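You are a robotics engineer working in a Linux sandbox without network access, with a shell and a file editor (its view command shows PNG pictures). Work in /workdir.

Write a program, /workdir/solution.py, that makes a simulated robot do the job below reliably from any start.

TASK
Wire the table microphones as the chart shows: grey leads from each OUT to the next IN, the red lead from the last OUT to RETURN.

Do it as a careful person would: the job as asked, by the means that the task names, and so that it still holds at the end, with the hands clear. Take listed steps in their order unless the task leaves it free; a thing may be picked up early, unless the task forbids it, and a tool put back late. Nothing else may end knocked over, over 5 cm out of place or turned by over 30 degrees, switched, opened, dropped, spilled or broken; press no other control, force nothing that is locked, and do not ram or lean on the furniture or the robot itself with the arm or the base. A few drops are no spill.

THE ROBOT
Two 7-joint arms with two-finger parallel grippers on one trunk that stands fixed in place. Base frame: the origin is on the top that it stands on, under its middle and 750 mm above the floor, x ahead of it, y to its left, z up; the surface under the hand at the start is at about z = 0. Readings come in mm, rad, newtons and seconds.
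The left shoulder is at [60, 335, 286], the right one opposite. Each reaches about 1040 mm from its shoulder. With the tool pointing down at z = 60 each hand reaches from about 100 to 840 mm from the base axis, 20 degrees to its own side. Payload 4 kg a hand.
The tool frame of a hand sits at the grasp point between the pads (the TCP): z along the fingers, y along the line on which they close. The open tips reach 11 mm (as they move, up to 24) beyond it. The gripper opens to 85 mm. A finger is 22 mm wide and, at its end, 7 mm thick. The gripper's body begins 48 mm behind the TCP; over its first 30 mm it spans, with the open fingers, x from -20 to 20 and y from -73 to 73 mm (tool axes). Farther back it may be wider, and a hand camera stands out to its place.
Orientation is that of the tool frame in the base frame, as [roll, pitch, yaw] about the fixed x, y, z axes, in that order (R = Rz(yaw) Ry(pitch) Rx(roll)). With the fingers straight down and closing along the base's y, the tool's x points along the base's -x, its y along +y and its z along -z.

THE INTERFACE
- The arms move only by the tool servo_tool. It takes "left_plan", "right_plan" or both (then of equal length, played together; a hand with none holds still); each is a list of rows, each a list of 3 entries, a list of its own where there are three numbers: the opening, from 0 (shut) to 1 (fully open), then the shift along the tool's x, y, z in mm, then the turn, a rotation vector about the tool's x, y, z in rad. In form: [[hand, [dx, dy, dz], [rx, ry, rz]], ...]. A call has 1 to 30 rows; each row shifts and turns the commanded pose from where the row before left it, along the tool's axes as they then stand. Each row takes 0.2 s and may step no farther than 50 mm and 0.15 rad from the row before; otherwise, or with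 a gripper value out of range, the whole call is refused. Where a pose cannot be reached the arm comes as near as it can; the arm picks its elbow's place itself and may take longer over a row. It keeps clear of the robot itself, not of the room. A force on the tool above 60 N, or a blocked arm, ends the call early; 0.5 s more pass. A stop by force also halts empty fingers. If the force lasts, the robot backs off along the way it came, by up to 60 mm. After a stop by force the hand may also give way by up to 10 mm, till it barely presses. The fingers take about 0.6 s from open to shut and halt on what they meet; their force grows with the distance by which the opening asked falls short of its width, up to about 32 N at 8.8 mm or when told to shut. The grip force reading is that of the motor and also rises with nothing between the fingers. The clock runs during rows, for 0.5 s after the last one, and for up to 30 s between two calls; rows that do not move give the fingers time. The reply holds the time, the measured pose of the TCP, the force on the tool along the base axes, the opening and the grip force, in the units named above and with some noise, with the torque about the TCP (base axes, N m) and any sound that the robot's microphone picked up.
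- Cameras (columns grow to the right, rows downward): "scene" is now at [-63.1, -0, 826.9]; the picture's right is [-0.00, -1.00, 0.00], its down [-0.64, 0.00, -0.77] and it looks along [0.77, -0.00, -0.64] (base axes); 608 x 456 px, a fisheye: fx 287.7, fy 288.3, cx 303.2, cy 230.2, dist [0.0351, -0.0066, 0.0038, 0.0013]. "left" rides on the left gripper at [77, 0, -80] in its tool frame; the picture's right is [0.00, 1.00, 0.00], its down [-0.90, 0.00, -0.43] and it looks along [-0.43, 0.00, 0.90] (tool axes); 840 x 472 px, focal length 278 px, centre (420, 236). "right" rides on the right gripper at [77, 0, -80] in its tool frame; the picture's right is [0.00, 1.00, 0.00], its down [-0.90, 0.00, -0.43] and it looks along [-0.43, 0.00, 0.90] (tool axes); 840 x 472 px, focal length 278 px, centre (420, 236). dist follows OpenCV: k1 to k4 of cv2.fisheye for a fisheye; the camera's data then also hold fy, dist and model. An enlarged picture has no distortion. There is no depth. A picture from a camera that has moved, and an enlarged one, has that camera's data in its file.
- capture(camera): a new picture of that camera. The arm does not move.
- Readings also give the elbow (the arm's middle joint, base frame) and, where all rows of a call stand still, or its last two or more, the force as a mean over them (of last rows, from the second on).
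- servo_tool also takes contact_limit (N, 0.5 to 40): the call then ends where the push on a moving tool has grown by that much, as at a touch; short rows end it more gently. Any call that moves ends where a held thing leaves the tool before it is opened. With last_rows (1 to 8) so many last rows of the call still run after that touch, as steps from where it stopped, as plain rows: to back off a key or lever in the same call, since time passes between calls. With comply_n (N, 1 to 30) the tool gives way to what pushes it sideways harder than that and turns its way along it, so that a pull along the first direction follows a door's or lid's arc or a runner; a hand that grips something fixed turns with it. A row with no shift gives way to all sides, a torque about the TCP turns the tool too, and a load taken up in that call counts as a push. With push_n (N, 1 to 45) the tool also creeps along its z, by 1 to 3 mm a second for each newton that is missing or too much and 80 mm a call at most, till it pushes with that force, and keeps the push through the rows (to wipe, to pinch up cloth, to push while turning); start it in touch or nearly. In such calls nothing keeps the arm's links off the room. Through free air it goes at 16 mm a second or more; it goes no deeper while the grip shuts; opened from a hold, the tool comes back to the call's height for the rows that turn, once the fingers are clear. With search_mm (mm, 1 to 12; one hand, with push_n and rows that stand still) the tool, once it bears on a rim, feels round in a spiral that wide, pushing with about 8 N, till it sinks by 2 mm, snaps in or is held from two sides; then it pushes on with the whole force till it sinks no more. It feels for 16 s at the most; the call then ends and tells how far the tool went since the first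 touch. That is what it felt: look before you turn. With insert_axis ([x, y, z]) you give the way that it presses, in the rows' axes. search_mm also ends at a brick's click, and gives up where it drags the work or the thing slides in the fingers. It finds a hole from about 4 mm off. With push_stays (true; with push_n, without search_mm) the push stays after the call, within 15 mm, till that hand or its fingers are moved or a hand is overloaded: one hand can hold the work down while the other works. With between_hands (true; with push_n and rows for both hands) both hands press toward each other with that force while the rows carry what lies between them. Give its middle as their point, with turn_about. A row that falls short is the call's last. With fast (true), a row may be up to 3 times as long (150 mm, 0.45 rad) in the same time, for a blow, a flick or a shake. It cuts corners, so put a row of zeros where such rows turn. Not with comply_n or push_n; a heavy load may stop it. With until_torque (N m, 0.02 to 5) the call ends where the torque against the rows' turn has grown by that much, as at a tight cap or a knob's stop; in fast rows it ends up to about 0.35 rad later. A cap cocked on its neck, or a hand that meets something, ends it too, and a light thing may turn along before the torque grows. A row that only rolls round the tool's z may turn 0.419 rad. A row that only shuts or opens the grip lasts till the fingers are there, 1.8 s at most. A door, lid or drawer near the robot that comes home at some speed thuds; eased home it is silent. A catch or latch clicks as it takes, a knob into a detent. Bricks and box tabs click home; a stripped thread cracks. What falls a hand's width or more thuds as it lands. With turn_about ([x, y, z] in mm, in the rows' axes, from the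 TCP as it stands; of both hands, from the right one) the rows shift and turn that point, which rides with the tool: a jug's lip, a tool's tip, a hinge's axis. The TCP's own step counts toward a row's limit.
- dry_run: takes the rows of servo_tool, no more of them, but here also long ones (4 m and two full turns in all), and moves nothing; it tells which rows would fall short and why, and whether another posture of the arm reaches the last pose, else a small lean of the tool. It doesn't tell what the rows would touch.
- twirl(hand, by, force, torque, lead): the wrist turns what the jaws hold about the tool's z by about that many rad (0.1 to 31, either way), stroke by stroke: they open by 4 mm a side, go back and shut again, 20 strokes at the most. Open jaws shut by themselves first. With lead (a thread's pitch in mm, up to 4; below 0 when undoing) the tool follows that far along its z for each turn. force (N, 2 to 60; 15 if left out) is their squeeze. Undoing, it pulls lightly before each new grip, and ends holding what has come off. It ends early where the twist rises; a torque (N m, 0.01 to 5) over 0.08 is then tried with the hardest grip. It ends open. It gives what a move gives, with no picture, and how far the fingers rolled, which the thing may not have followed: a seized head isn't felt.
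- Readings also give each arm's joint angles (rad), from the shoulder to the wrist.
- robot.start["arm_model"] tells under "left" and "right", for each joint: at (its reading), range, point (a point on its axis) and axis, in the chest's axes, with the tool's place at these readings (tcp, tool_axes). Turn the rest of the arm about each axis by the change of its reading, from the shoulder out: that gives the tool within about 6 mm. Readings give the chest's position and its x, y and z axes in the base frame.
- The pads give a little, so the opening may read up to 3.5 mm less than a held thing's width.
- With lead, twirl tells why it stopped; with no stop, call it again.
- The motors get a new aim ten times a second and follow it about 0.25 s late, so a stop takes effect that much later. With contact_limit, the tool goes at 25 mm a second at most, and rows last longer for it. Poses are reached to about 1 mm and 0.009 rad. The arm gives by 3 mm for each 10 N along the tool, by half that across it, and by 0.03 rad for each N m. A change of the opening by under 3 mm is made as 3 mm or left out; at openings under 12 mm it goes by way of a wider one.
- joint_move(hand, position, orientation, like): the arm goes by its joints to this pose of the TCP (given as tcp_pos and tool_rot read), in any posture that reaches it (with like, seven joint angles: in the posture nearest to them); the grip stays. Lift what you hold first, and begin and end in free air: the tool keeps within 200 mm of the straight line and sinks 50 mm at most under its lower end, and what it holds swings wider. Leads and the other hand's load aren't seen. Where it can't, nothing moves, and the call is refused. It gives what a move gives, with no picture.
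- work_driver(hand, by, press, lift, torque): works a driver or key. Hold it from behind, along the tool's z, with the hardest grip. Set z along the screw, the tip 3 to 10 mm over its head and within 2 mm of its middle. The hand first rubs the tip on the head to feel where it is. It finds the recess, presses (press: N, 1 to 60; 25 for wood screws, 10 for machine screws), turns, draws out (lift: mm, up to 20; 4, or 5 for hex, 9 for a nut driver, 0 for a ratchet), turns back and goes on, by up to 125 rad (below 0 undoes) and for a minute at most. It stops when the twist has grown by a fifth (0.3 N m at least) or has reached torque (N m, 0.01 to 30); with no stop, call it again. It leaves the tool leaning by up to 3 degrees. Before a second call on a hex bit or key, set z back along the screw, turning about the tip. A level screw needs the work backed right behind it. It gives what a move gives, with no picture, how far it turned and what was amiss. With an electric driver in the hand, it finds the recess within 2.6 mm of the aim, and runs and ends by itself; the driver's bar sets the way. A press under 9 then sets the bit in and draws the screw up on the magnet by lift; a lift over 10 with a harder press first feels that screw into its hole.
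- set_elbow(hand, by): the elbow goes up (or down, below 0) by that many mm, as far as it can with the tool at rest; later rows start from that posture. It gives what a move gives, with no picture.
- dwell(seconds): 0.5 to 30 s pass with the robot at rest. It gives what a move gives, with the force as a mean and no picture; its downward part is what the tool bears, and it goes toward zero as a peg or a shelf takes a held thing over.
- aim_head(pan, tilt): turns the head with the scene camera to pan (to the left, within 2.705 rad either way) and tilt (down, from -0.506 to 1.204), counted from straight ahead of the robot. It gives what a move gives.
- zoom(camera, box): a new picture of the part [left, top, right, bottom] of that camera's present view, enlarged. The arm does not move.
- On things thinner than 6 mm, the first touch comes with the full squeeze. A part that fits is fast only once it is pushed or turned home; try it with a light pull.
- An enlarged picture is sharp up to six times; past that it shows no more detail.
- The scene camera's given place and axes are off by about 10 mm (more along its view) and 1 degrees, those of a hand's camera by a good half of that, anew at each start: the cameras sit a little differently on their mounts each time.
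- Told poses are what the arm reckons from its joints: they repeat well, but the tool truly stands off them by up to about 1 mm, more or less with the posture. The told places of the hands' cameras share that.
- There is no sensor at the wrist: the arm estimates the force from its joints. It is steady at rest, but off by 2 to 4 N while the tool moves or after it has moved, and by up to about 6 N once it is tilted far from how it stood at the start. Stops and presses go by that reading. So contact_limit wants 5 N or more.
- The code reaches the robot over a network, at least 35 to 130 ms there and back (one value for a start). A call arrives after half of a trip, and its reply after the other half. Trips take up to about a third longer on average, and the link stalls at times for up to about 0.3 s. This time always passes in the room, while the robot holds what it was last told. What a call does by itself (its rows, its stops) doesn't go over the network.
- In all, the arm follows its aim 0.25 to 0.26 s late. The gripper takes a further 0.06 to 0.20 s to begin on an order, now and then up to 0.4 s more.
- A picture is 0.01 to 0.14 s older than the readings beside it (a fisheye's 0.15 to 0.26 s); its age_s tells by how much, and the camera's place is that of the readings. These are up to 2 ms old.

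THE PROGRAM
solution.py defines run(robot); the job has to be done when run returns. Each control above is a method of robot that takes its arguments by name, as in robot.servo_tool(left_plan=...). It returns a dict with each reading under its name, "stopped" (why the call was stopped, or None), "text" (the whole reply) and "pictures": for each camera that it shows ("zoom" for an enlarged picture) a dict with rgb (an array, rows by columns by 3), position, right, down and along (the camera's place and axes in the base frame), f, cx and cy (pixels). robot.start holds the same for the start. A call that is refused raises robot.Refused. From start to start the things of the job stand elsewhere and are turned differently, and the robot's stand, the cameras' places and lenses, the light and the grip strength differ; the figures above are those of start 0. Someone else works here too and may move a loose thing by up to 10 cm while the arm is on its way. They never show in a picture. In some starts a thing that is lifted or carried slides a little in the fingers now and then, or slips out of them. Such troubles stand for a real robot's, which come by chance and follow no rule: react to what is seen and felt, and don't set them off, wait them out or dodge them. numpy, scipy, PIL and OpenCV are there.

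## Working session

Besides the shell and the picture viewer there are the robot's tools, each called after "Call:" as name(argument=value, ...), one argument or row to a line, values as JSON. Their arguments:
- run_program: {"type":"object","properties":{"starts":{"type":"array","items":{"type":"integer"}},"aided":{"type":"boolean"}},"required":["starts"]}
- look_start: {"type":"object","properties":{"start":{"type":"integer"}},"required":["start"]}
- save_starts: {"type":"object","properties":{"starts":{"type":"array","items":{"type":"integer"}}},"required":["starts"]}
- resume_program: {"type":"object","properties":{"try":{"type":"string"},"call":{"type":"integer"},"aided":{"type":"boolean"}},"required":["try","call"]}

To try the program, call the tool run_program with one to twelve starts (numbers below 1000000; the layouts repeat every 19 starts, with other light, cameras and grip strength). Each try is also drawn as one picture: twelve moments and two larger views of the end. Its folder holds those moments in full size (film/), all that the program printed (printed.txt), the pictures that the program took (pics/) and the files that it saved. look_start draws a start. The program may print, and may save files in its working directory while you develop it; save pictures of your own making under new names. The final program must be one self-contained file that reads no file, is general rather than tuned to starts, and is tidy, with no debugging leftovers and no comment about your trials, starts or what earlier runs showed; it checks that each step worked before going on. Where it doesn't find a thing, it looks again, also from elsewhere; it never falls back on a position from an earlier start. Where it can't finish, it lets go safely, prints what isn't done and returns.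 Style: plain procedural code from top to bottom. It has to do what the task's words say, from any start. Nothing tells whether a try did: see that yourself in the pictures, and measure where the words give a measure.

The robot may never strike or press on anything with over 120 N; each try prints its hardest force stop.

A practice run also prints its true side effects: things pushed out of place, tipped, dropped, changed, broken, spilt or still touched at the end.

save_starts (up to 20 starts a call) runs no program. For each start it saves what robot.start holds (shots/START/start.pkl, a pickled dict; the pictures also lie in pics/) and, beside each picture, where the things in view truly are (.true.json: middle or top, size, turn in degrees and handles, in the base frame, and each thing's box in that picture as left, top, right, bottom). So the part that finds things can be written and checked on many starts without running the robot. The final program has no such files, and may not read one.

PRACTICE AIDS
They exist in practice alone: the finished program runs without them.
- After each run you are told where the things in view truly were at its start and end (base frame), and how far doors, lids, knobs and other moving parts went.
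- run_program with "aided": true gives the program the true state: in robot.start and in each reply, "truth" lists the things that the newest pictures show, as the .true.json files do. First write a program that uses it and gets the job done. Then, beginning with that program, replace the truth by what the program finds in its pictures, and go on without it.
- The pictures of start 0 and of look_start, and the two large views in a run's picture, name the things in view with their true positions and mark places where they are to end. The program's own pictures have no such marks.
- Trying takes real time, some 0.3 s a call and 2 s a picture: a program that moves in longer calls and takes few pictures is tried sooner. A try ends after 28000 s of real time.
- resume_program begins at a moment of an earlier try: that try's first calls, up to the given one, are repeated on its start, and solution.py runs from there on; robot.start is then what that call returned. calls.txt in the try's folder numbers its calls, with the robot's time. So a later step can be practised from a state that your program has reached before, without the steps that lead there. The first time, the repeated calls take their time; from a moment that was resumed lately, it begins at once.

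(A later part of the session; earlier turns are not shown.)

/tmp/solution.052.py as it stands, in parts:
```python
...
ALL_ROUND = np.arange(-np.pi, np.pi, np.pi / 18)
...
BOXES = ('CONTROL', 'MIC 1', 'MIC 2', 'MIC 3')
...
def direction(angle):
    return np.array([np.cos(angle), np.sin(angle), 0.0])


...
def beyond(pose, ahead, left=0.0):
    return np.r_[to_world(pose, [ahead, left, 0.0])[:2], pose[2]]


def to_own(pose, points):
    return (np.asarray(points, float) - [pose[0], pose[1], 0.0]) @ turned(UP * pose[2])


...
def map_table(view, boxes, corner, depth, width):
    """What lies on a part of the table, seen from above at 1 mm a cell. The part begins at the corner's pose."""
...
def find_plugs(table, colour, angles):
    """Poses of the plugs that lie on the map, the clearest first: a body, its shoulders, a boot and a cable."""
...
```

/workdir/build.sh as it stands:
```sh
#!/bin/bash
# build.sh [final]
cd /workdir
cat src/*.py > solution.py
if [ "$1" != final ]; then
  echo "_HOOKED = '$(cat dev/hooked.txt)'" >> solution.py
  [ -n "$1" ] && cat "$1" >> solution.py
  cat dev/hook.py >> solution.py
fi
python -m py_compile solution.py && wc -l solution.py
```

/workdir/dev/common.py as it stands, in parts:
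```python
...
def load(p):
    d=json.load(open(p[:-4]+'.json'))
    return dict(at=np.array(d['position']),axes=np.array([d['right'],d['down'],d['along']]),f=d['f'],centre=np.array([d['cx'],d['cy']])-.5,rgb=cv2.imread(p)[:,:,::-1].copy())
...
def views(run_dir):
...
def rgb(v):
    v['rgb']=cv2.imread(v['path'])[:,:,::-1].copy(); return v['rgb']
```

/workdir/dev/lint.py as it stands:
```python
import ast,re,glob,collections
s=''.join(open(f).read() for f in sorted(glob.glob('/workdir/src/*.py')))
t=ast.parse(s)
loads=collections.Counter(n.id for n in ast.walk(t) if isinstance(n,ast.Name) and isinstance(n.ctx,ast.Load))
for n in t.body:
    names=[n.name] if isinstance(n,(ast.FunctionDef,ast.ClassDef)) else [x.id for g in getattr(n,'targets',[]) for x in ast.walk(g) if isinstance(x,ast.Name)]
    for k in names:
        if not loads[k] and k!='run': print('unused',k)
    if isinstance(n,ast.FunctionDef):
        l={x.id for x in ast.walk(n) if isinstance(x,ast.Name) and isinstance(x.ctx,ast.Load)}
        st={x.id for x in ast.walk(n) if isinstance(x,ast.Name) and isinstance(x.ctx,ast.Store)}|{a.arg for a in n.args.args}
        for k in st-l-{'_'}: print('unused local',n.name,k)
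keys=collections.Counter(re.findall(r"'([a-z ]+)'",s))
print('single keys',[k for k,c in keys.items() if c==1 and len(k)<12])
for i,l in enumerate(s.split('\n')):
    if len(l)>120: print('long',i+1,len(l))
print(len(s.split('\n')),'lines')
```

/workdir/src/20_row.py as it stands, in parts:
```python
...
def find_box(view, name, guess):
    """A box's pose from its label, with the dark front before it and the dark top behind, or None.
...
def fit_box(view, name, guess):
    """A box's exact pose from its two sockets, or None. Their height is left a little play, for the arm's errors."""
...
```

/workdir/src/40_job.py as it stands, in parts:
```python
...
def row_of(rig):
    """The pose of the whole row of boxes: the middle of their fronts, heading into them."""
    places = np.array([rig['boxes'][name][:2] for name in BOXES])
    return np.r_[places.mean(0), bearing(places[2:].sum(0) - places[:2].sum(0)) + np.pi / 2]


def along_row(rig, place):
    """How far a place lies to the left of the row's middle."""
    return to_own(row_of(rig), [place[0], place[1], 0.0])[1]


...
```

Call:
save_starts(
  starts=[2040,2041,2042,2043,2044,2045,2046,2047,2048,2049,2050,2051,2052,2053,2054,2055,2056,2057,2058,2059],
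)

```text
shots/2040: start.pkl, pics/000_scene.true.json, pics/000_right.true.json, pics/000_left.true.json
shots/2041: start.pkl, pics/000_scene.true.json, pics/000_right.true.json, pics/000_left.true.json
shots/2042: start.pkl, pics/000_scene.true.json, pics/000_right.true.json, pics/000_left.true.json
shots/2043: start.pkl, pics/000_scene.true.json, pics/000_right.true.json, pics/000_left.true.json
shots/2044: start.pkl, pics/000_scene.true.json, pics/000_right.true.json, pics/000_left.true.json
shots/2045: start.pkl, pics/000_scene.true.json, pics/000_right.true.json, pics/000_left.true.json
shots/2046: start.pkl, pics/000_scene.true.json, pics/000_right.true.json, pics/000_left.true.json
shots/2047: start.pkl, pics/000_scene.true.json, pics/000_right.true.json, pics/000_left.true.json
shots/2048: start.pkl, pics/000_scene.true.json, pics/000_right.true.json, pics/000_left.true.json
shots/2049: start.pkl, pics/000_scene.true.json, pics/000_right.true.json, pics/000_left.true.json
shots/2050: start.pkl, pics/000_scene.true.json, pics/000_right.true.json, pics/000_left.true.json
shots/2051: start.pkl, pics/000_scene.true.json, pics/000_right.true.json, pics/000_left.true.json
shots/2052: start.pkl, pics/000_scene.true.json, pics/000_right.true.json, pics/000_left.true.json
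shots/2053: start.pkl, pics/000_scene.true.json, pics/000_right.true.json, pics/000_left.true.json
shots/2054: start.pkl, pics/000_scene.true.json, pics/000_right.true.json, pics/000_left.true.json
shots/2055: start.pkl, pics/000_scene.true.json, pics/000_right.true.json, pics/000_left.true.json
shots/2056: start.pkl, pics/000_scene.true.json, pics/000_right.true.json, pics/000_left.true.json
shots/2057: start.pkl, pics/000_scene.true.json, pics/000_right.true.json, pics/000_left.true.json
shots/2058: start.pkl, pics/000_scene.true.json, pics/000_right.true.json, pics/000_left.true.json
shots/2059: start.pkl, pics/000_scene.true.json, pics/000_right.true.json, pics/000_left.true.json
```

Call:
save_starts(
  starts=[2060,2061,2062,2063,2064,2065,2066,2067,2068,2069,2070,2071,2072,2073,2074,2075,2076,2077,2078,2079],
)

```text
shots/2060: start.pkl, pics/000_scene.true.json, pics/000_right.true.json, pics/000_left.true.json
shots/2061: start.pkl, pics/000_scene.true.json, pics/000_right.true.json, pics/000_left.true.json
shots/2062: start.pkl, pics/000_scene.true.json, pics/000_right.true.json, pics/000_left.true.json
shots/2063: start.pkl, pics/000_scene.true.json, pics/000_right.true.json, pics/000_left.true.json
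shots/2064: start.pkl, pics/000_scene.true.json, pics/000_right.true.json, pics/000_left.true.json
shots/2065: start.pkl, pics/000_scene.true.json, pics/000_right.true.json, pics/000_left.true.json
shots/2066: start.pkl, pics/000_scene.true.json, pics/000_right.true.json, pics/000_left.true.json
shots/2067: start.pkl, pics/000_scene.true.json, pics/000_right.true.json, pics/000_left.true.json
shots/2068: start.pkl, pics/000_scene.true.json, pics/000_right.true.json, pics/000_left.true.json
shots/2069: start.pkl, pics/000_scene.true.json, pics/000_right.true.json, pics/000_left.true.json
shots/2070: start.pkl, pics/000_scene.true.json, pics/000_right.true.json, pics/000_left.true.json
shots/2071: start.pkl, pics/000_scene.true.json, pics/000_right.true.json, pics/000_left.true.json
shots/2072: start.pkl, pics/000_scene.true.json, pics/000_right.true.json, pics/000_left.true.json
shots/2073: start.pkl, pics/000_scene.true.json, pics/000_right.true.json, pics/000_left.true.json
shots/2074: start.pkl, pics/000_scene.true.json, pics/000_right.true.json, pics/000_left.true.json
shots/2075: start.pkl, pics/000_scene.true.json, pics/000_right.true.json, pics/000_left.true.json
shots/2076: start.pkl, pics/000_scene.true.json, pics/000_right.true.json, pics/000_left.true.json
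shots/2077: start.pkl, pics/000_scene.true.json, pics/000_right.true.json, pics/000_left.true.json
shots/2078: start.pkl, pics/000_scene.true.json, pics/000_right.true.json, pics/000_left.true.json
shots/2079: start.pkl, pics/000_scene.true.json, pics/000_right.true.json, pics/000_left.true.json
```

Call:
save_starts(
  starts=[2080,2081,2082,2083,2084,2085,2086,2087,2088,2089,2090,2091,2092,2093,2094,2095,2096,2097,2098,2099],
)

```text
shots/2080: start.pkl, pics/000_scene.true.json, pics/000_right.true.json, pics/000_left.true.json
shots/2081: start.pkl, pics/000_scene.true.json, pics/000_right.true.json, pics/000_left.true.json
shots/2082: start.pkl, pics/000_scene.true.json, pics/000_right.true.json, pics/000_left.true.json
shots/2083: start.pkl, pics/000_scene.true.json, pics/000_right.true.json, pics/000_left.true.json
shots/2084: start.pkl, pics/000_scene.true.json, pics/000_right.true.json, pics/000_left.true.json
shots/2085: start.pkl, pics/000_scene.true.json, pics/000_right.true.json, pics/000_left.true.json
shots/2086: start.pkl, pics/000_scene.true.json, pics/000_right.true.json, pics/000_left.true.json
shots/2087: start.pkl, pics/000_scene.true.json, pics/000_right.true.json, pics/000_left.true.json
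shots/2088: start.pkl, pics/000_scene.true.json, pics/000_right.true.json, pics/000_left.true.json
shots/2089: start.pkl, pics/000_scene.true.json, pics/000_right.true.json, pics/000_left.true.json
shots/2090: start.pkl, pics/000_scene.true.json, pics/000_right.true.json, pics/000_left.true.json
shots/2091: start.pkl, pics/000_scene.true.json, pics/000_right.true.json, pics/000_left.true.json
shots/2092: start.pkl, pics/000_scene.true.json, pics/000_right.true.json, pics/000_left.true.json
shots/2093: start.pkl, pics/000_scene.true.json, pics/000_right.true.json, pics/000_left.true.json
shots/2094: start.pkl, pics/000_scene.true.json, pics/000_right.true.json, pics/000_left.true.json
shots/2095: start.pkl, pics/000_scene.true.json, pics/000_right.true.json, pics/000_left.true.json
shots/2096: start.pkl, pics/000_scene.true.json, pics/000_right.true.json, pics/000_left.true.json
shots/2097: start.pkl, pics/000_scene.true.json, pics/000_right.true.json, pics/000_left.true.json
shots/2098: start.pkl, pics/000_scene.true.json, pics/000_right.true.json, pics/000_left.true.json
shots/2099: start.pkl, pics/000_scene.true.json, pics/000_right.true.json, pics/000_left.true.json
```

```bash
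cd /workdir && python dev/screen.py | cut -c1-300 | head -7; cat > dev/t_stress.py <<'E'
exec(open('/workdir/dev/common.py').read())
import os
part=int(sys.argv[1]); out=[]
KINDS={'none':(1,1,1),'over':(1.2,1.2,1.2),'cool':(1.05,1.12,1.2),'warm':(1.2,1.1,0.95),'dark':(0.6,0.6,0.6),'blur':(1,1,1),'noise':(1,1,1),'pale':(1,1,1)}
rng=np.random.default_rng(0)
def spoil(im,kind):
    x=im.astype(np.float32)*KINDS[kind]
    if kind=='blur': x=cv2.GaussianBlur(x,(0,0),1.0)
    if kind=='noise': x=x+rng.normal(0,5,x.shape)
    if kind=='pale': x=x*0.75+x.mean(2,keepdims=True)*0.25
    return np.uint8(np.clip(x,0,255))
D=[d for d in sorted(glob.glob('/workdir/runs/04[457]_start*')+glob.glob('/workdir/runs/05[14]_start*'))]
for d in D[part::2]:
    V=views(d); v=V[0]; im=rgb(v).copy(); rig={'boxes':dict(v['boxes'])}; row=row_of(rig); m=to_own(row,v['target']); res={}
    picks=[w for w in V if w['tag']=='pick_plug'][:1]
    for kind in KINDS:
        v['rgb']=spoil(im,kind); boxes=dict(v['boxes']); nb=0
        for name in BOXES:
            if abs(along_row(rig,boxes[name])-m[1])<280:
                f=find_box(v,name,boxes[name]); g=None if f is None else fit_box(v,name,f)
                nb+=(f is None)+10*(f is not None and g is None)
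                if f is not None: boxes[name]=f if g is None else g
        T=map_table(v,boxes,beyond(row,m[0]-200,m[1]-350),420,700)
        ng=len(find_plugs(T,'grey',ALL_ROUND)); ok=0
        for w in picks:
            w['rgb']=spoil(rgb(w),kind); h=w['stance'][3]; plug=np.r_[(w['target']+15*direction(h))[:2],h]
            t=map_table(w,w['boxes'],beyond(plug,-90,-60),150,120)
            ok=any(np.linalg.norm(p[:2]-plug[:2])<15 for c in ('grey','red') for p in find_plugs(t,c,np.arange(-0.4,0.41,0.08)))
        res[kind]=(nb,ng,int(ok))
    out.append((os.path.basename(d),res)); pickle.dump(out,open(f'/tmp/stress{part}.pkl','wb'))
E
(OMP_NUM_THREADS=1 timeout 560 python dev/t_stress.py 0 & OMP_NUM_THREADS=1 timeout 560 python dev/t_stress.py 1; wait); cat > dev/t_stress2.py <<'E'
import pickle
O=pickle.load(open('/tmp/stress0.pkl','rb'))+pickle.load(open('/tmp/stress1.pkl','rb'))
print(len(O))
for k in O[0][1]:
    print(k,'box lost',sum(r[k][0]%10>0 for _,r in O),'fit lost',sum(r[k][0]>=10 for _,r in O),'fewer grey',[(d[9:],r[k][1]-r['none'][1]) for d,r in O if r[k][1]<r['none'][1]][:12],'more',sum(r[k][1]>r['none'][1] for _,r in O),'pick lost',[d[9:] for d,r in O if not r[k][2]][:12])
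E
python dev/t_stress2.py
```

```text
bright | low: 2076*l 4.49, 315l 4.66, 1005l 4.66, 2003*l 4.67, 2066*l 4.69, 126l 4.69, 1009l 4.70 | med 4.99 | high: 154r 5.35, 1004r 5.31, 2090*l 5.30, 1002r 5.30, 1017l 5.30, 2030*l 5.29, 131r 5.29
tint | low: 2085*r -0.00, 1006l -0.00, 167r 0.00, 2059*l 0.03, 99l 0.04, 133r 0.05, 2003*r 0.05 | med 0.21 | high: 315l 0.66, 249l 0.65, 2029*l 0.44, 118r 0.42, 264l 0.40, 2088*l 0.40, 97l 0.39
green | low: 2072*r 0.00, 2062*l 0.00, 2018*r 0.01, 2081*r 0.01, 1020l 0.01, 2085*l 0.01, 218l 0.01 | med 0.05 | high: 315l 0.33, 249l 0.19, 2088*l 0.15, 97r 0.14, 220l 0.13, 186l 0.13, 258r 0.13
noise | low: 1012l 0.44, 2095*l 0.46, 2030*l 0.47, 39l 0.47, 2052*l 0.47, 214r 0.48, 2015*r 0.49 | med 0.90 | high: 315l 2.32, 1009l 2.04, 2076*l 1.95, 211l 1.88, 2044*r 1.86, 163l 1.82, 72l 1.74
sharp | low: 2035*l 1.91, 134l 1.91, 54l 1.91, 186l 1.91, 2072*l 1.91, 2087*l 1.91, 1019r 1.93 | med 2.79 | high: 119r 4.03, 53l 4.02, 173r 3.98, 2088*r 3.98, 188r 3.93, 2044*r 3.91, 110l 3.90
tint-cast | low: 97r 0.12, 53r 0.14, 2011*r 0.14, 148l 0.14, 226r 0.14, 2012*r 0.14, 2016*r 0.14 | med 0.21 | high: 315l 0.72, 249l 0.48, 186l 0.38, 220l 0.35, 182l 0.35, 2088*l 0.33, 59l 0.31
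max | low: 2076*l 4.61, 2003*l 4.72, 2071*l 4.73, 1009l 4.74, 1008l 4.75, 126l 4.78, 1005l 4.78 | med 5.08 | high: 1002r 5.42, 48r 5.42, 308l 5.41, 154r 5.40, 131r 5.40, 1004r 5.39, 1017l 5.39
54
none box lost 0 fit lost 0 fewer grey [] more 0 pick lost ['243']
over box lost 0 fit lost 0 fewer grey [('243', -2)] more 1 pick lost ['243']
cool box lost 2 fit lost 0 fewer grey [('243', -2)] more 0 pick lost ['243']
warm box lost 0 fit lost 0 fewer grey [] more 1 pick lost ['243']
dark box lost 0 fit lost 0 fewer grey [('135', -1)] more 1 pick lost ['243']
blur box lost 0 fit lost 0 fewer grey [('116', -1)] more 1 pick lost ['243']
noise box lost 0 fit lost 0 fewer grey [('135', -1)] more 2 pick lost ['243']
pale box lost 0 fit lost 0 fewer grey [('211', -1), ('116', -1), ('135', -1), ('134', -1), ('249', -1)] more 0 pick lost ['243']
```

```bash
cd /workdir && ./build.sh && python dev/lint.py | head; wc -l solution.py; ls runs | tail -3
```

```text
1535 solution.py
unused local reachable plan
single keys ['cx', 'cy', 'stopped', 'point', 'elbow', 'down', 'along', 'position', 'snap', 'heard', ' ']
1447 lines
1535 solution.py
054_start262
054_start264
054_start268
```

Call:
run_program(
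  starts=[243,2076,2003,2085,2059,2090,2030,2035,2072,2044,2088,2011],
)

```text
start 243: the program ran to its end; ended at 514 s after 284 calls; force stops 0; side effects: none; picture: runs/060_start243/film.png
truly, at the start (base frame, mm): short grey lead middle [272.0, 95.0, 3.0]; grey plug middle [346.0, 126.0, 7.0], turned -86.0 degrees; grey plug middle [353.0, 37.0, 7.0], turned -88.0 degrees; short grey lead middle [188.0, 2.0, 3.0]; grey plug middle [274.0, 31.0, 7.0], turned -102.0 degrees; grey plug middle [252.0, -61.0, 7.0], turned -104.0 degrees; short grey lead middle [232.0, -207.0, 5.0]; grey plug middle [305.0, -178.0, 7.0], turned -103.0 degrees; grey plug middle [311.0, -255.0, 7.0], turned -94.0 degrees; long red lead middle [234.0, -93.0, 3.0]; red plug middle [346.0, 224.0, 7.0], turned -88.0 degrees; red plug middle [360.0, -406.0, 7.0], turned -91.0 degrees; green table microphone middle [478.0, -146.0, 126.0], turned -96.0 degrees; blue table microphone middle [485.0, -311.0, 126.0], turned -85.0 degrees; control unit middle [471.0, 204.0, 39.0], turned -99.0 degrees; yellow table microphone middle [493.0, 31.0, 126.0], turned -91.0 degrees
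truly, at the end (base frame, mm): short grey lead middle [319.0, 142.0, 19.0]; grey plug middle [389.0, 176.0, 30.0], turned -99.0 degrees; grey plug middle [399.0, 66.0, 30.0], turned -92.0 degrees; short grey lead middle [318.0, -45.0, 16.0]; grey plug middle [398.0, 0.0, 30.0], turned -91.0 degrees; grey plug middle [389.0, -106.0, 30.0], turned -94.0 degrees; short grey lead middle [314.0, -227.0, 20.0]; grey plug middle [384.0, -171.0, 30.0], turned -95.0 degrees; grey plug middle [397.0, -283.0, 30.0], turned -89.0 degrees; long red lead middle [285.0, -66.0, 8.0]; red plug middle [402.0, 255.0, 30.0], turned -99.0 degrees; red plug middle [396.0, -349.0, 30.0], turned -91.0 degrees; blue table microphone middle [491.0, -317.0, 126.0], turned -91.0 degrees; control unit middle [471.0, 204.0, 39.0], turned -99.0 degrees; green table microphone middle [480.0, -146.0, 126.0], turned -94.0 degrees; grooved post middle [430.0, 515.0, 114.0], turned 90.0 degrees
All eight plugs are in.
real 412 cpu 46

start 2076: the program ran to its end; ended at 433 s after 291 calls; force stops 0; side effects: none; picture: runs/060_start2076/film.png
truly, at the start (base frame, mm): short grey lead middle [644.0, 84.0, 3.0]; grey plug middle [669.0, -2.0, 7.0], turned 166.0 degrees; grey plug middle [582.0, 19.0, 7.0], turned 166.0 degrees; short grey lead middle [426.0, 162.0, 3.0]; grey plug middle [464.0, 81.0, 7.0], turned 175.0 degrees; grey plug middle [374.0, 88.0, 7.0], turned 175.0 degrees; short grey lead middle [161.0, 95.0, 3.0]; grey plug middle [228.0, 39.0, 7.0], turned -157.0 degrees; grey plug middle [145.0, 4.0, 7.0], turned -157.0 degrees; long red lead middle [417.0, 199.0, 2.0]; red plug middle [725.0, 63.0, 7.0], turned 177.0 degrees; red plug middle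 [96.0, 93.0, 7.0], turned 177.0 degrees; yellow table microphone middle [456.0, -140.0, 126.0], turned -176.0 degrees; green table microphone middle [297.0, -134.0, 126.0], turned -177.0 degrees; wiring chart middle [413.0, -331.0, 133.0], turned 179.0 degrees; control unit middle [650.0, -137.0, 39.0], turned -169.0 degrees
truly, at the end (base frame, mm): short grey lead middle [535.0, 20.0, 20.0]; grey plug middle [597.0, -69.0, 30.0], turned -169.0 degrees; grey plug middle [481.0, -43.0, 30.0], turned -176.0 degrees; short grey lead middle [367.0, 33.0, 19.0]; grey plug middle [416.0, -48.0, 30.0], turned -175.0 degrees; grey plug middle [324.0, -39.0, 30.0], turned -176.0 degrees; short grey lead middle [222.0, 26.0, 19.0]; grey plug middle [258.0, -44.0, 30.0], turned -176.0 degrees; grey plug middle [175.0, -58.0, 30.0], turned 171.0 degrees; long red lead middle [408.0, 116.0, 7.0]; red plug middle [676.0, -54.0, 30.0], turned -170.0 degrees; red plug middle [110.0, -48.0, 30.0], turned 171.0 degrees; wiring chart middle [413.0, -331.0, 133.0], turned 179.0 degrees; yellow table microphone middle [456.0, -140.0, 126.0], turned -175.0 degrees; green table microphone middle [298.0, -136.0, 126.0], turned -176.0 degrees
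All eight plugs are in.
real 394 cpu 49

start 2003: the program ran to its end; ended at 473 s after 292 calls; force stops 0; side effects: none; picture: runs/060_start2003/film.png
truly, at the start (base frame, mm): short grey lead middle [598.0, 90.0, 3.0]; grey plug middle [663.0, 28.0, 7.0], turned -164.0 degrees; grey plug middle [576.0, 4.0, 7.0], turned -164.0 degrees; short grey lead middle [374.0, 91.0, 3.0]; grey plug middle [448.0, 41.0, 7.0], turned -154.0 degrees; grey plug middle [367.0, 2.0, 7.0], turned -154.0 degrees; short grey lead middle [225.0, 84.0, 3.0]; grey plug middle [286.0, 18.0, 7.0], turned -167.0 degrees; grey plug middle [198.0, -2.0, 7.0], turned -167.0 degrees; long red lead middle [408.0, 187.0, 2.0]; red plug middle [738.0, 116.0, 7.0], turned -171.0 degrees; red plug middle [116.0, 19.0, 7.0], turned -171.0 degrees; yellow table microphone middle [475.0, -128.0, 126.0], turned 177.0 degrees; wiring chart middle [400.0, -335.0, 133.0], turned 180.0 degrees; green table microphone middle [303.0, -138.0, 126.0], turned 180.0 degrees; control unit middle [664.0, -138.0, 39.0], turned 174.0 degrees
truly, at the end (base frame, mm): short grey lead middle [581.0, 29.0, 21.0]; grey plug middle [633.0, -57.0, 30.0], turned 174.0 degrees; grey plug middle [513.0, -36.0, 30.0], turned 177.0 degrees; short grey lead middle [391.0, 38.0, 21.0]; grey plug middle [447.0, -33.0, 30.0], turned 178.0 degrees; grey plug middle [336.0, -44.0, 30.0], turned -179.0 degrees; short grey lead middle [231.0, 27.0, 19.0]; grey plug middle [270.0, -44.0, 30.0], turned -180.0 degrees; grey plug middle [188.0, -54.0, 30.0], turned 173.0 degrees; long red lead middle [423.0, 99.0, 7.0]; red plug middle [713.0, -66.0, 30.0], turned 174.0 degrees; red plug middle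 [123.0, -46.0, 30.0], turned 173.0 degrees; wiring chart middle [400.0, -335.0, 133.0], turned 180.0 degrees; yellow table microphone middle [476.0, -129.0, 126.0], turned 177.0 degrees; green table microphone middle [303.0, -138.0, 126.0], turned -179.0 degrees
All eight plugs are in.
real 419 cpu 53

start 2085: the program ran to its end; ended at 431 s after 269 calls; force stops 0; side effects: none; picture: runs/060_start2085/film.png
truly, at the start (base frame, mm): short grey lead middle [552.0, 80.0, 3.0]; grey plug middle [591.0, -1.0, 7.0], turned 175.0 degrees; grey plug middle [501.0, 7.0, 7.0], turned 175.0 degrees; short grey lead middle [399.0, 146.0, 3.0]; grey plug middle [448.0, 71.0, 7.0], turned -177.0 degrees; grey plug middle [358.0, 67.0, 7.0], turned -177.0 degrees; short grey lead middle [207.0, 98.0, 3.0]; grey plug middle [245.0, 20.0, 7.0], turned 179.0 degrees; grey plug middle [155.0, 22.0, 7.0], turned 179.0 degrees; long red lead middle [448.0, 248.0, 2.0]; red plug middle [768.0, 138.0, 7.0], turned -178.0 degrees; red plug middle [138.0, 114.0, 7.0], turned -178.0 degrees; yellow table microphone middle [474.0, -139.0, 126.0], turned 179.0 degrees; wiring chart middle [400.0, -335.0, 133.0], turned 180.0 degrees; green table microphone middle [298.0, -130.0, 126.0], turned 177.0 degrees; control unit middle [678.0, -119.0, 39.0], turned -173.0 degrees
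truly, at the end (base frame, mm): short grey lead middle [566.0, 30.0, 21.0]; grey plug middle [629.0, -48.0, 30.0], turned -173.0 degrees; grey plug middle [509.0, -45.0, 30.0], turned 179.0 degrees; short grey lead middle [391.0, 36.0, 21.0]; grey plug middle [443.0, -44.0, 30.0], turned 179.0 degrees; grey plug middle [334.0, -38.0, 30.0], turned 178.0 degrees; short grey lead middle [230.0, 34.0, 20.0]; grey plug middle [269.0, -35.0, 30.0], turned 177.0 degrees; grey plug middle [176.0, -51.0, 30.0], turned 173.0 degrees; long red lead middle [417.0, 116.0, 7.0]; red plug middle [708.0, -38.0, 30.0], turned -173.0 degrees; red plug middle [110.0, -43.0, 30.0], turned 173.0 degrees; wiring chart middle [400.0, -335.0, 133.0], turned 180.0 degrees; yellow table microphone middle [474.0, -139.0, 126.0], turned 179.0 degrees
All eight plugs are in.
real 390 cpu 49

start 2059: the program ran to its end; ended at 474 s after 319 calls; force stops 0; side effects: none; picture: runs/060_start2059/film.png
truly, at the start (base frame, mm): short grey lead middle [625.0, 68.0, 3.0]; grey plug middle [671.0, -9.0, 7.0], turned -179.0 degrees; grey plug middle [581.0, -10.0, 7.0], turned -179.0 degrees; short grey lead middle [415.0, 69.0, 3.0]; grey plug middle [451.0, -12.0, 7.0], turned 174.0 degrees; grey plug middle [362.0, -3.0, 7.0], turned 174.0 degrees; short grey lead middle [266.0, 154.0, 3.0]; grey plug middle [313.0, 78.0, 7.0], turned -178.0 degrees; grey plug middle [223.0, 75.0, 7.0], turned -178.0 degrees; long red lead middle [457.0, 254.0, 2.0]; red plug middle [751.0, 87.0, 7.0], turned 171.0 degrees; red plug middle [128.0, 181.0, 7.0], turned 171.0 degrees; wiring chart middle [408.0, -333.0, 133.0], turned 179.0 degrees; yellow table microphone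 middle [475.0, -138.0, 126.0], turned 180.0 degrees; green table microphone middle [314.0, -140.0, 126.0], turned -176.0 degrees; control unit middle [648.0, -118.0, 39.0], turned 179.0 degrees
truly, at the end (base frame, mm): short grey lead middle [559.0, 35.0, 22.0]; grey plug middle [610.0, -40.0, 30.0], turned 179.0 degrees; grey plug middle [508.0, -43.0, 30.0], turned 180.0 degrees; short grey lead middle [388.0, 33.0, 21.0]; grey plug middle [442.0, -44.0, 30.0], turned -179.0 degrees; grey plug middle [340.0, -44.0, 30.0], turned -175.0 degrees; short grey lead middle [225.0, 19.0, 20.0]; grey plug middle [274.0, -50.0, 30.0], turned -175.0 degrees; grey plug middle [181.0, -67.0, 30.0], turned 175.0 degrees; long red lead middle [418.0, 107.0, 8.0]; red plug middle [690.0, -42.0, 30.0], turned 179.0 degrees; red plug middle [116.0, -61.0, 30.0], turned 175.0 degrees; wiring chart middle [408.0, -333.0, 133.0], turned 179.0 degrees; yellow table microphone middle [475.0, -138.0, 126.0], turned -180.0 degrees; green table microphone middle [315.0, -141.0, 126.0], turned -175.0 degrees
All eight plugs are in.
real 425 cpu 60

start 2090: the program ran to its end; ended at 435 s after 278 calls; force stops 0; side effects: none; picture: runs/060_start2090/film.png
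truly, at the start (base frame, mm): short grey lead middle [541.0, 98.0, 3.0]; grey plug middle [591.0, 24.0, 7.0], turned -176.0 degrees; grey plug middle [501.0, 18.0, 7.0], turned -176.0 degrees; short grey lead middle [387.0, 139.0, 3.0]; grey plug middle [466.0, 96.0, 7.0], turned -149.0 degrees; grey plug middle [389.0, 49.0, 7.0], turned -149.0 degrees; short grey lead middle [200.0, 137.0, 3.0]; grey plug middle [243.0, 61.0, 7.0], turned -178.0 degrees; grey plug middle [153.0, 58.0, 7.0], turned -178.0 degrees; long red lead middle [459.0, 207.0, 2.0]; red plug middle [754.0, 43.0, 7.0], turned 172.0 degrees; red plug middle [130.0, 131.0, 7.0], turned 172.0 degrees; yellow table microphone middle [467.0, -134.0, 126.0], turned 172.0 degrees; wiring chart middle [376.0, -333.0, 133.0], turned 179.0 degrees; green table microphone middle [296.0, -133.0, 126.0], turned 179.0 degrees; control unit middle [671.0, -149.0, 39.0], turned -170.0 degrees
truly, at the end (base frame, mm): short grey lead middle [570.0, 13.0, 20.0]; grey plug middle [619.0, -81.0, 30.0], turned -170.0 degrees; grey plug middle [512.0, -45.0, 30.0], turned 173.0 degrees; short grey lead middle [390.0, 37.0, 21.0]; grey plug middle [447.0, -37.0, 30.0], turned 173.0 degrees; grey plug middle [327.0, -40.0, 30.0], turned -179.0 degrees; short grey lead middle [233.0, 37.0, 20.0]; grey plug middle [262.0, -41.0, 30.0], turned 179.0 degrees; grey plug middle [182.0, -37.0, 30.0], turned 173.0 degrees; long red lead middle [427.0, 110.0, 7.0]; red plug middle [698.0, -67.0, 30.0], turned -170.0 degrees; red plug middle [117.0, -29.0, 30.0], turned 173.0 degrees; wiring chart middle [376.0, -333.0, 133.0], turned 179.0 degrees; yellow table microphone middle [467.0, -134.0, 126.0], turned 173.0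 degrees; green table microphone middle [296.0, -135.0, 126.0], turned -179.0 degrees
All eight plugs are in.
real 380 cpu 49

start 2030: the program ran to its end; ended at 526 s after 349 calls; force stops 0; side effects: none; picture: runs/060_start2030/film.png
truly, at the start (base frame, mm): short grey lead middle [571.0, 117.0, 3.0]; grey plug middle [633.0, 52.0, 7.0], turned -166.0 degrees; grey plug middle [545.0, 31.0, 7.0], turned -166.0 degrees; short grey lead middle [380.0, 91.0, 4.0]; grey plug middle [460.0, 62.0, 7.0], turned -141.0 degrees; grey plug middle [399.0, 0.0, 7.0], turned -141.0 degrees; short grey lead middle [306.0, 63.0, 4.0]; grey plug middle [337.0, -16.0, 7.0], turned 169.0 degrees; grey plug middle [248.0, -11.0, 7.0], turned 170.0 degrees; long red lead middle [523.0, 205.0, 2.0]; red plug middle [805.0, 18.0, 7.0], turned 168.0 degrees; red plug middle [190.0, 154.0, 7.0], turned 168.0 degrees; yellow table microphone middle [469.0, -132.0, 126.0], turned 172.0 degrees; wiring chart middle [405.0, -337.0, 133.0], turned -179.0 degrees; green table microphone middle [303.0, -138.0, 126.0], turned 180.0 degrees; control unit middle [664.0, -110.0, 39.0], turned -177.0 degrees
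truly, at the end (base frame, mm): short grey lead middle [569.0, 37.0, 21.0]; grey plug middle [621.0, -36.0, 30.0], turned -177.0 degrees; grey plug middle [515.0, -43.0, 30.0], turned 172.0 degrees; short grey lead middle [395.0, 37.0, 21.0]; grey plug middle [450.0, -34.0, 30.0], turned 172.0 degrees; grey plug middle [336.0, -43.0, 30.0], turned -180.0 degrees; short grey lead middle [221.0, 15.0, 20.0]; grey plug middle [270.0, -44.0, 30.0], turned -180.0 degrees; grey plug middle [169.0, -79.0, 30.0], turned 165.0 degrees; long red lead middle [430.0, 88.0, 7.0]; red plug middle [105.0, -62.0, 30.0], turned 165.0 degrees; wiring chart middle [405.0, -337.0, 133.0], turned -179.0 degrees; yellow table microphone middle [469.0, -132.0, 126.0], turned 172.0 degrees; green table microphone middle [303.0, -138.0, 126.0], turned -180.0 degrees
All eight plugs are in.
real 477 cpu 65

start 2035: the program ran to its end; ended at 642 s after 380 calls; force stops 0; side effects: none; picture: runs/060_start2035/film.png
truly, at the start (base frame, mm): short grey lead middle [227.0, 162.0, 3.0]; grey plug middle [278.0, 235.0, 7.0], turned -65.0 degrees; grey plug middle [316.0, 153.0, 7.0], turned -65.0 degrees; short grey lead middle [233.0, 18.0, 3.0]; grey plug middle [314.0, 56.0, 7.0], turned -95.0 degrees; grey plug middle [306.0, -34.0, 7.0], turned -95.0 degrees; short grey lead middle [173.0, -191.0, 3.0]; grey plug middle [254.0, -155.0, 7.0], turned -97.0 degrees; grey plug middle [244.0, -245.0, 7.0], turned -96.0 degrees; long red lead middle [328.0, -108.0, 4.0]; red plug middle [359.0, 211.0, 7.0], turned -85.0 degrees; red plug middle [418.0, -417.0, 7.0], turned -85.0 degrees; green table microphone middle [488.0, -147.0, 126.0], turned -90.0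 degrees; control unit middle [488.0, 225.0, 39.0], turned -80.0 degrees; blue table microphone middle [488.0, -322.0, 126.0], turned -89.0 degrees; black knob middle [410.0, 375.0, 13.0], turned 90.0 degrees
truly, at the end (base frame, mm): short grey lead middle [327.0, 124.0, 20.0]; grey plug middle [420.0, 173.0, 30.0], turned -80.0 degrees; grey plug middle [386.0, 65.0, 30.0], turned -95.0 degrees; short grey lead middle [312.0, -61.0, 20.0]; grey plug middle [381.0, 0.0, 30.0], turned -95.0 degrees; grey plug middle [395.0, -119.0, 30.0], turned -87.0 degrees; short grey lead middle [319.0, -238.0, 20.0]; grey plug middle [398.0, -184.0, 30.0], turned -88.0 degrees; grey plug middle [394.0, -291.0, 30.0], turned -89.0 degrees; long red lead middle [326.0, -78.0, 11.0]; red plug middle [406.0, 251.0, 30.0], turned -80.0 degrees; red plug middle [395.0, -357.0, 30.0], turned -89.0 degrees; blue table microphone middle [489.0, -322.0, 126.0], turned -89.0 degrees; control unit middle [488.0, 226.0, 39.0], turned -80.0 degrees; green table microphone middle [491.0, -147.0, 126.0], turned -87.0 degrees; grooved post middle [430.0, 515.0, 114.0], turned 90.0 degrees
MIC 3 IN - the holding hand did not meet the top of the box
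MIC 3 IN - the left hand did not get through
MIC 1 OUT - another lead lies over the plug
All eight plugs are in.
real 492 cpu 67

start 2072: the program ran to its end; ended at 501 s after 320 calls; force stops 0; side effects: none; picture: runs/060_start2072/film.png
truly, at the start (base frame, mm): short grey lead middle [585.0, 112.0, 3.0]; grey plug middle [607.0, 26.0, 7.0], turned 164.0 degrees; grey plug middle [520.0, 50.0, 7.0], turned 164.0 degrees; short grey lead middle [409.0, 91.0, 3.0]; grey plug middle [451.0, 12.0, 7.0], turned 178.0 degrees; grey plug middle [361.0, 15.0, 7.0], turned 178.0 degrees; short grey lead middle [173.0, 113.0, 3.0]; grey plug middle [242.0, 56.0, 7.0], turned -159.0 degrees; grey plug middle [158.0, 25.0, 7.0], turned -159.0 degrees; long red lead middle [442.0, 249.0, 2.0]; red plug middle [766.0, 155.0, 7.0], turned -175.0 degrees; red plug middle [138.0, 102.0, 7.0], turned -175.0 degrees; wiring chart middle [397.0, -339.0, 133.0], turned -180.0 degrees; yellow table microphone middle [480.0, -149.0, 126.0], turned -179.0 degrees; green table microphone middle [307.0, -144.0, 126.0], turned -179.0 degrees; control unit middle [678.0, -145.0, 39.0], turned -165.0 degrees
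truly, at the end (base frame, mm): short grey lead middle [562.0, 8.0, 19.0]; grey plug middle [620.0, -81.0, 30.0], turned -165.0 degrees; grey plug middle [512.0, -54.0, 30.0], turned -179.0 degrees; short grey lead middle [390.0, 24.0, 19.0]; grey plug middle [446.0, -56.0, 30.0], turned -179.0 degrees; grey plug middle [336.0, -49.0, 30.0], turned -177.0 degrees; short grey lead middle [212.0, 24.0, 17.0]; grey plug middle [269.0, -52.0, 30.0], turned -175.0 degrees; grey plug middle [175.0, -60.0, 30.0], turned -177.0 degrees; long red lead middle [402.0, 99.0, 7.0]; red plug middle [697.0, -60.0, 30.0], turned -165.0 degrees; red plug middle [110.0, -62.0, 30.0], turned -180.0 degrees; wiring chart middle [397.0, -339.0, 133.0], turned -180.0 degrees; yellow table microphone middle [480.0, -149.0, 126.0], turned -179.0 degrees; green table microphone middle [308.0, -145.0, 126.0], turned -177.0 degrees
MIC 3 OUT - another lead lies over the plug
MIC 3 OUT - the plug did not snap in
All eight plugs are in.
real 452 cpu 59

start 2044: the program ran to its end; ended at 558 s after 335 calls; force stops 0; side effects: none; picture: runs/060_start2044/film.png
truly, at the start (base frame, mm): short grey lead middle [217.0, 106.0, 4.0]; grey plug middle [279.0, 166.0, 7.0], turned -82.0 degrees; grey plug middle [309.0, 57.0, 7.0], turned -97.0 degrees; short grey lead middle [247.0, -37.0, 5.0]; grey plug middle [324.0, 10.0, 7.0], turned -88.0 degrees; grey plug middle [325.0, -84.0, 7.0], turned -91.0 degrees; short grey lead middle [237.0, -161.0, 6.0]; grey plug middle [324.0, -132.0, 7.0], turned -99.0 degrees; grey plug middle [303.0, -218.0, 7.0], turned -99.0 degrees; long red lead middle [265.0, 30.0, 2.0]; red plug middle [416.0, 333.0, 7.0], turned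 -95.0 degrees; red plug middle [363.0, -295.0, 7.0], turned -95.0 degrees; control unit middle [462.0, 221.0, 39.0], turned -90.0 degrees; green table microphone middle [483.0, -122.0, 126.0], turned -94.0 degrees; blue table microphone middle [492.0, -297.0, 126.0], turned -93.0 degrees; yellow table microphone middle [496.0, 31.0, 126.0], turned -90.0 degrees
truly, at the end (base frame, mm): short grey lead middle [318.0, 120.0, 21.0]; grey plug middle [385.0, 181.0, 30.0], turned -90.0 degrees; grey plug middle [402.0, 63.0, 30.0], turned -90.0 degrees; short grey lead middle [320.0, -41.0, 21.0]; grey plug middle [402.0, -2.0, 30.0], turned -90.0 degrees; grey plug middle [392.0, -86.0, 30.0], turned -92.0 degrees; short grey lead middle [319.0, -205.0, 21.0]; grey plug middle [390.0, -152.0, 30.0], turned -93.0 degrees; grey plug middle [400.0, -263.0, 30.0], turned -96.0 degrees; long red lead middle [270.0, -16.0, 7.0]; red plug middle [385.0, 261.0, 30.0], turned -90.0 degrees; red plug middle [395.0, -330.0, 30.0], turned -94.0 degrees; blue table microphone middle [492.0, -303.0, 126.0], turned -94.0 degrees; control unit middle [462.0, 221.0, 39.0], turned -90.0 degrees; grooved post middle [430.0, 515.0, 114.0], turned 90.0 degrees; green table microphone middle [485.0, -122.0, 126.0], turned -92.0 degrees
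MIC 3 OUT - the plug did not snap in
All eight plugs are in.
real 459 cpu 55

start 2088: the program ran to its end; ended at 521 s after 306 calls; force stops 0; side effects: none; picture: runs/060_start2088/film.png
truly, at the start (base frame, mm): short grey lead middle [257.0, 156.0, 3.0]; grey plug middle [340.0, 188.0, 7.0], turned -99.0 degrees; grey plug middle [326.0, 99.0, 7.0], turned -99.0 degrees; short grey lead middle [244.0, -58.0, 3.0]; grey plug middle [297.0, 15.0, 7.0], turned -66.0 degrees; grey plug middle [333.0, -68.0, 7.0], turned -66.0 degrees; short grey lead middle [199.0, -204.0, 3.0]; grey plug middle [264.0, -142.0, 7.0], turned -77.0 degrees; grey plug middle [284.0, -230.0, 7.0], turned -77.0 degrees; long red lead middle [181.0, -66.0, 2.0]; red plug middle [317.0, 243.0, 7.0], turned -93.0 degrees; red plug middle [288.0, -386.0, 7.0], turned -93.0 degrees; control unit middle [455.0, 223.0, 39.0], turned -88.0 degrees; green table microphone middle [488.0, -147.0, 126.0], turned -90.0 degrees; blue table microphone middle [473.0, -297.0, 126.0], turned -87.0 degrees; yellow table microphone middle [484.0, 22.0, 126.0], turned -92.0 degrees
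truly, at the end (base frame, mm): short grey lead middle [310.0, 117.0, 19.0]; grey plug middle [380.0, 180.0, 30.0], turned -88.0 degrees; grey plug middle [391.0, 58.0, 30.0], turned -92.0 degrees; short grey lead middle [316.0, -64.0, 20.0]; grey plug middle [389.0, -8.0, 30.0], turned -92.0 degrees; grey plug middle [395.0, -117.0, 30.0], turned -88.0 degrees; short grey lead middle [314.0, -226.0, 20.0]; grey plug middle [397.0, -183.0, 30.0], turned -88.0 degrees; grey plug middle [384.0, -269.0, 30.0], turned -88.0 degrees; long red lead middle [229.0, -49.0, 7.0]; red plug middle [377.0, 260.0, 30.0], turned -88.0 degrees; red plug middle [385.0, -334.0, 30.0], turned -90.0 degrees; blue table microphone middle [479.0, -300.0, 126.0], turned -89.0 degrees; control unit middle [455.0, 223.0, 39.0], turned -88.0 degrees; green table microphone middle [490.0, -146.0, 126.0], turned -88.0 degrees; grooved post middle [430.0, 515.0, 114.0], turned 90.0 degrees
All eight plugs are in.
real 404 cpu 49

start 2011: the program ran to its end; ended at 501 s after 337 calls; force stops 0; side effects: none; picture: runs/060_start2011/film.png
truly, at the start (base frame, mm): short grey lead middle [571.0, 117.0, 3.0]; grey plug middle [633.0, 52.0, 7.0], turned -166.0 degrees; grey plug middle [545.0, 31.0, 7.0], turned -166.0 degrees; short grey lead middle [380.0, 91.0, 4.0]; grey plug middle [460.0, 62.0, 7.0], turned -141.0 degrees; grey plug middle [399.0, 0.0, 7.0], turned -141.0 degrees; short grey lead middle [306.0, 63.0, 4.0]; grey plug middle [337.0, -16.0, 7.0], turned 169.0 degrees; grey plug middle [248.0, -11.0, 7.0], turned 170.0 degrees; long red lead middle [523.0, 205.0, 2.0]; red plug middle [805.0, 18.0, 7.0], turned 168.0 degrees; red plug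 middle [190.0, 154.0, 7.0], turned 168.0 degrees; yellow table microphone middle [469.0, -132.0, 126.0], turned 172.0 degrees; green table microphone middle [303.0, -138.0, 126.0], turned 180.0 degrees; wiring chart middle [405.0, -337.0, 133.0], turned -179.0 degrees; control unit middle [664.0, -110.0, 39.0], turned -177.0 degrees
truly, at the end (base frame, mm): short grey lead middle [569.0, 37.0, 20.0]; grey plug middle [620.0, -36.0, 30.0], turned -177.0 degrees; grey plug middle [515.0, -44.0, 30.0], turned 172.0 degrees; short grey lead middle [395.0, 36.0, 20.0]; grey plug middle [449.0, -34.0, 30.0], turned 172.0 degrees; grey plug middle [337.0, -46.0, 30.0], turned 180.0 degrees; short grey lead middle [223.0, 14.0, 21.0]; grey plug middle [271.0, -44.0, 30.0], turned 179.0 degrees; grey plug middle [168.0, -80.0, 30.0], turned 165.0 degrees; long red lead middle [430.0, 89.0, 7.0]; red plug middle [700.0, -31.0, 30.0], turned -177.0 degrees; red plug middle [105.0, -62.0, 30.0], turned 165.0 degrees; wiring chart middle [405.0, -337.0, 133.0], turned -179.0 degrees; yellow table microphone middle [469.0, -132.0, 126.0], turned 172.0 degrees; green table microphone middle [302.0, -139.0, 126.0], turned 179.0 degrees
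All eight plugs are in.
real 461 cpu 65
```

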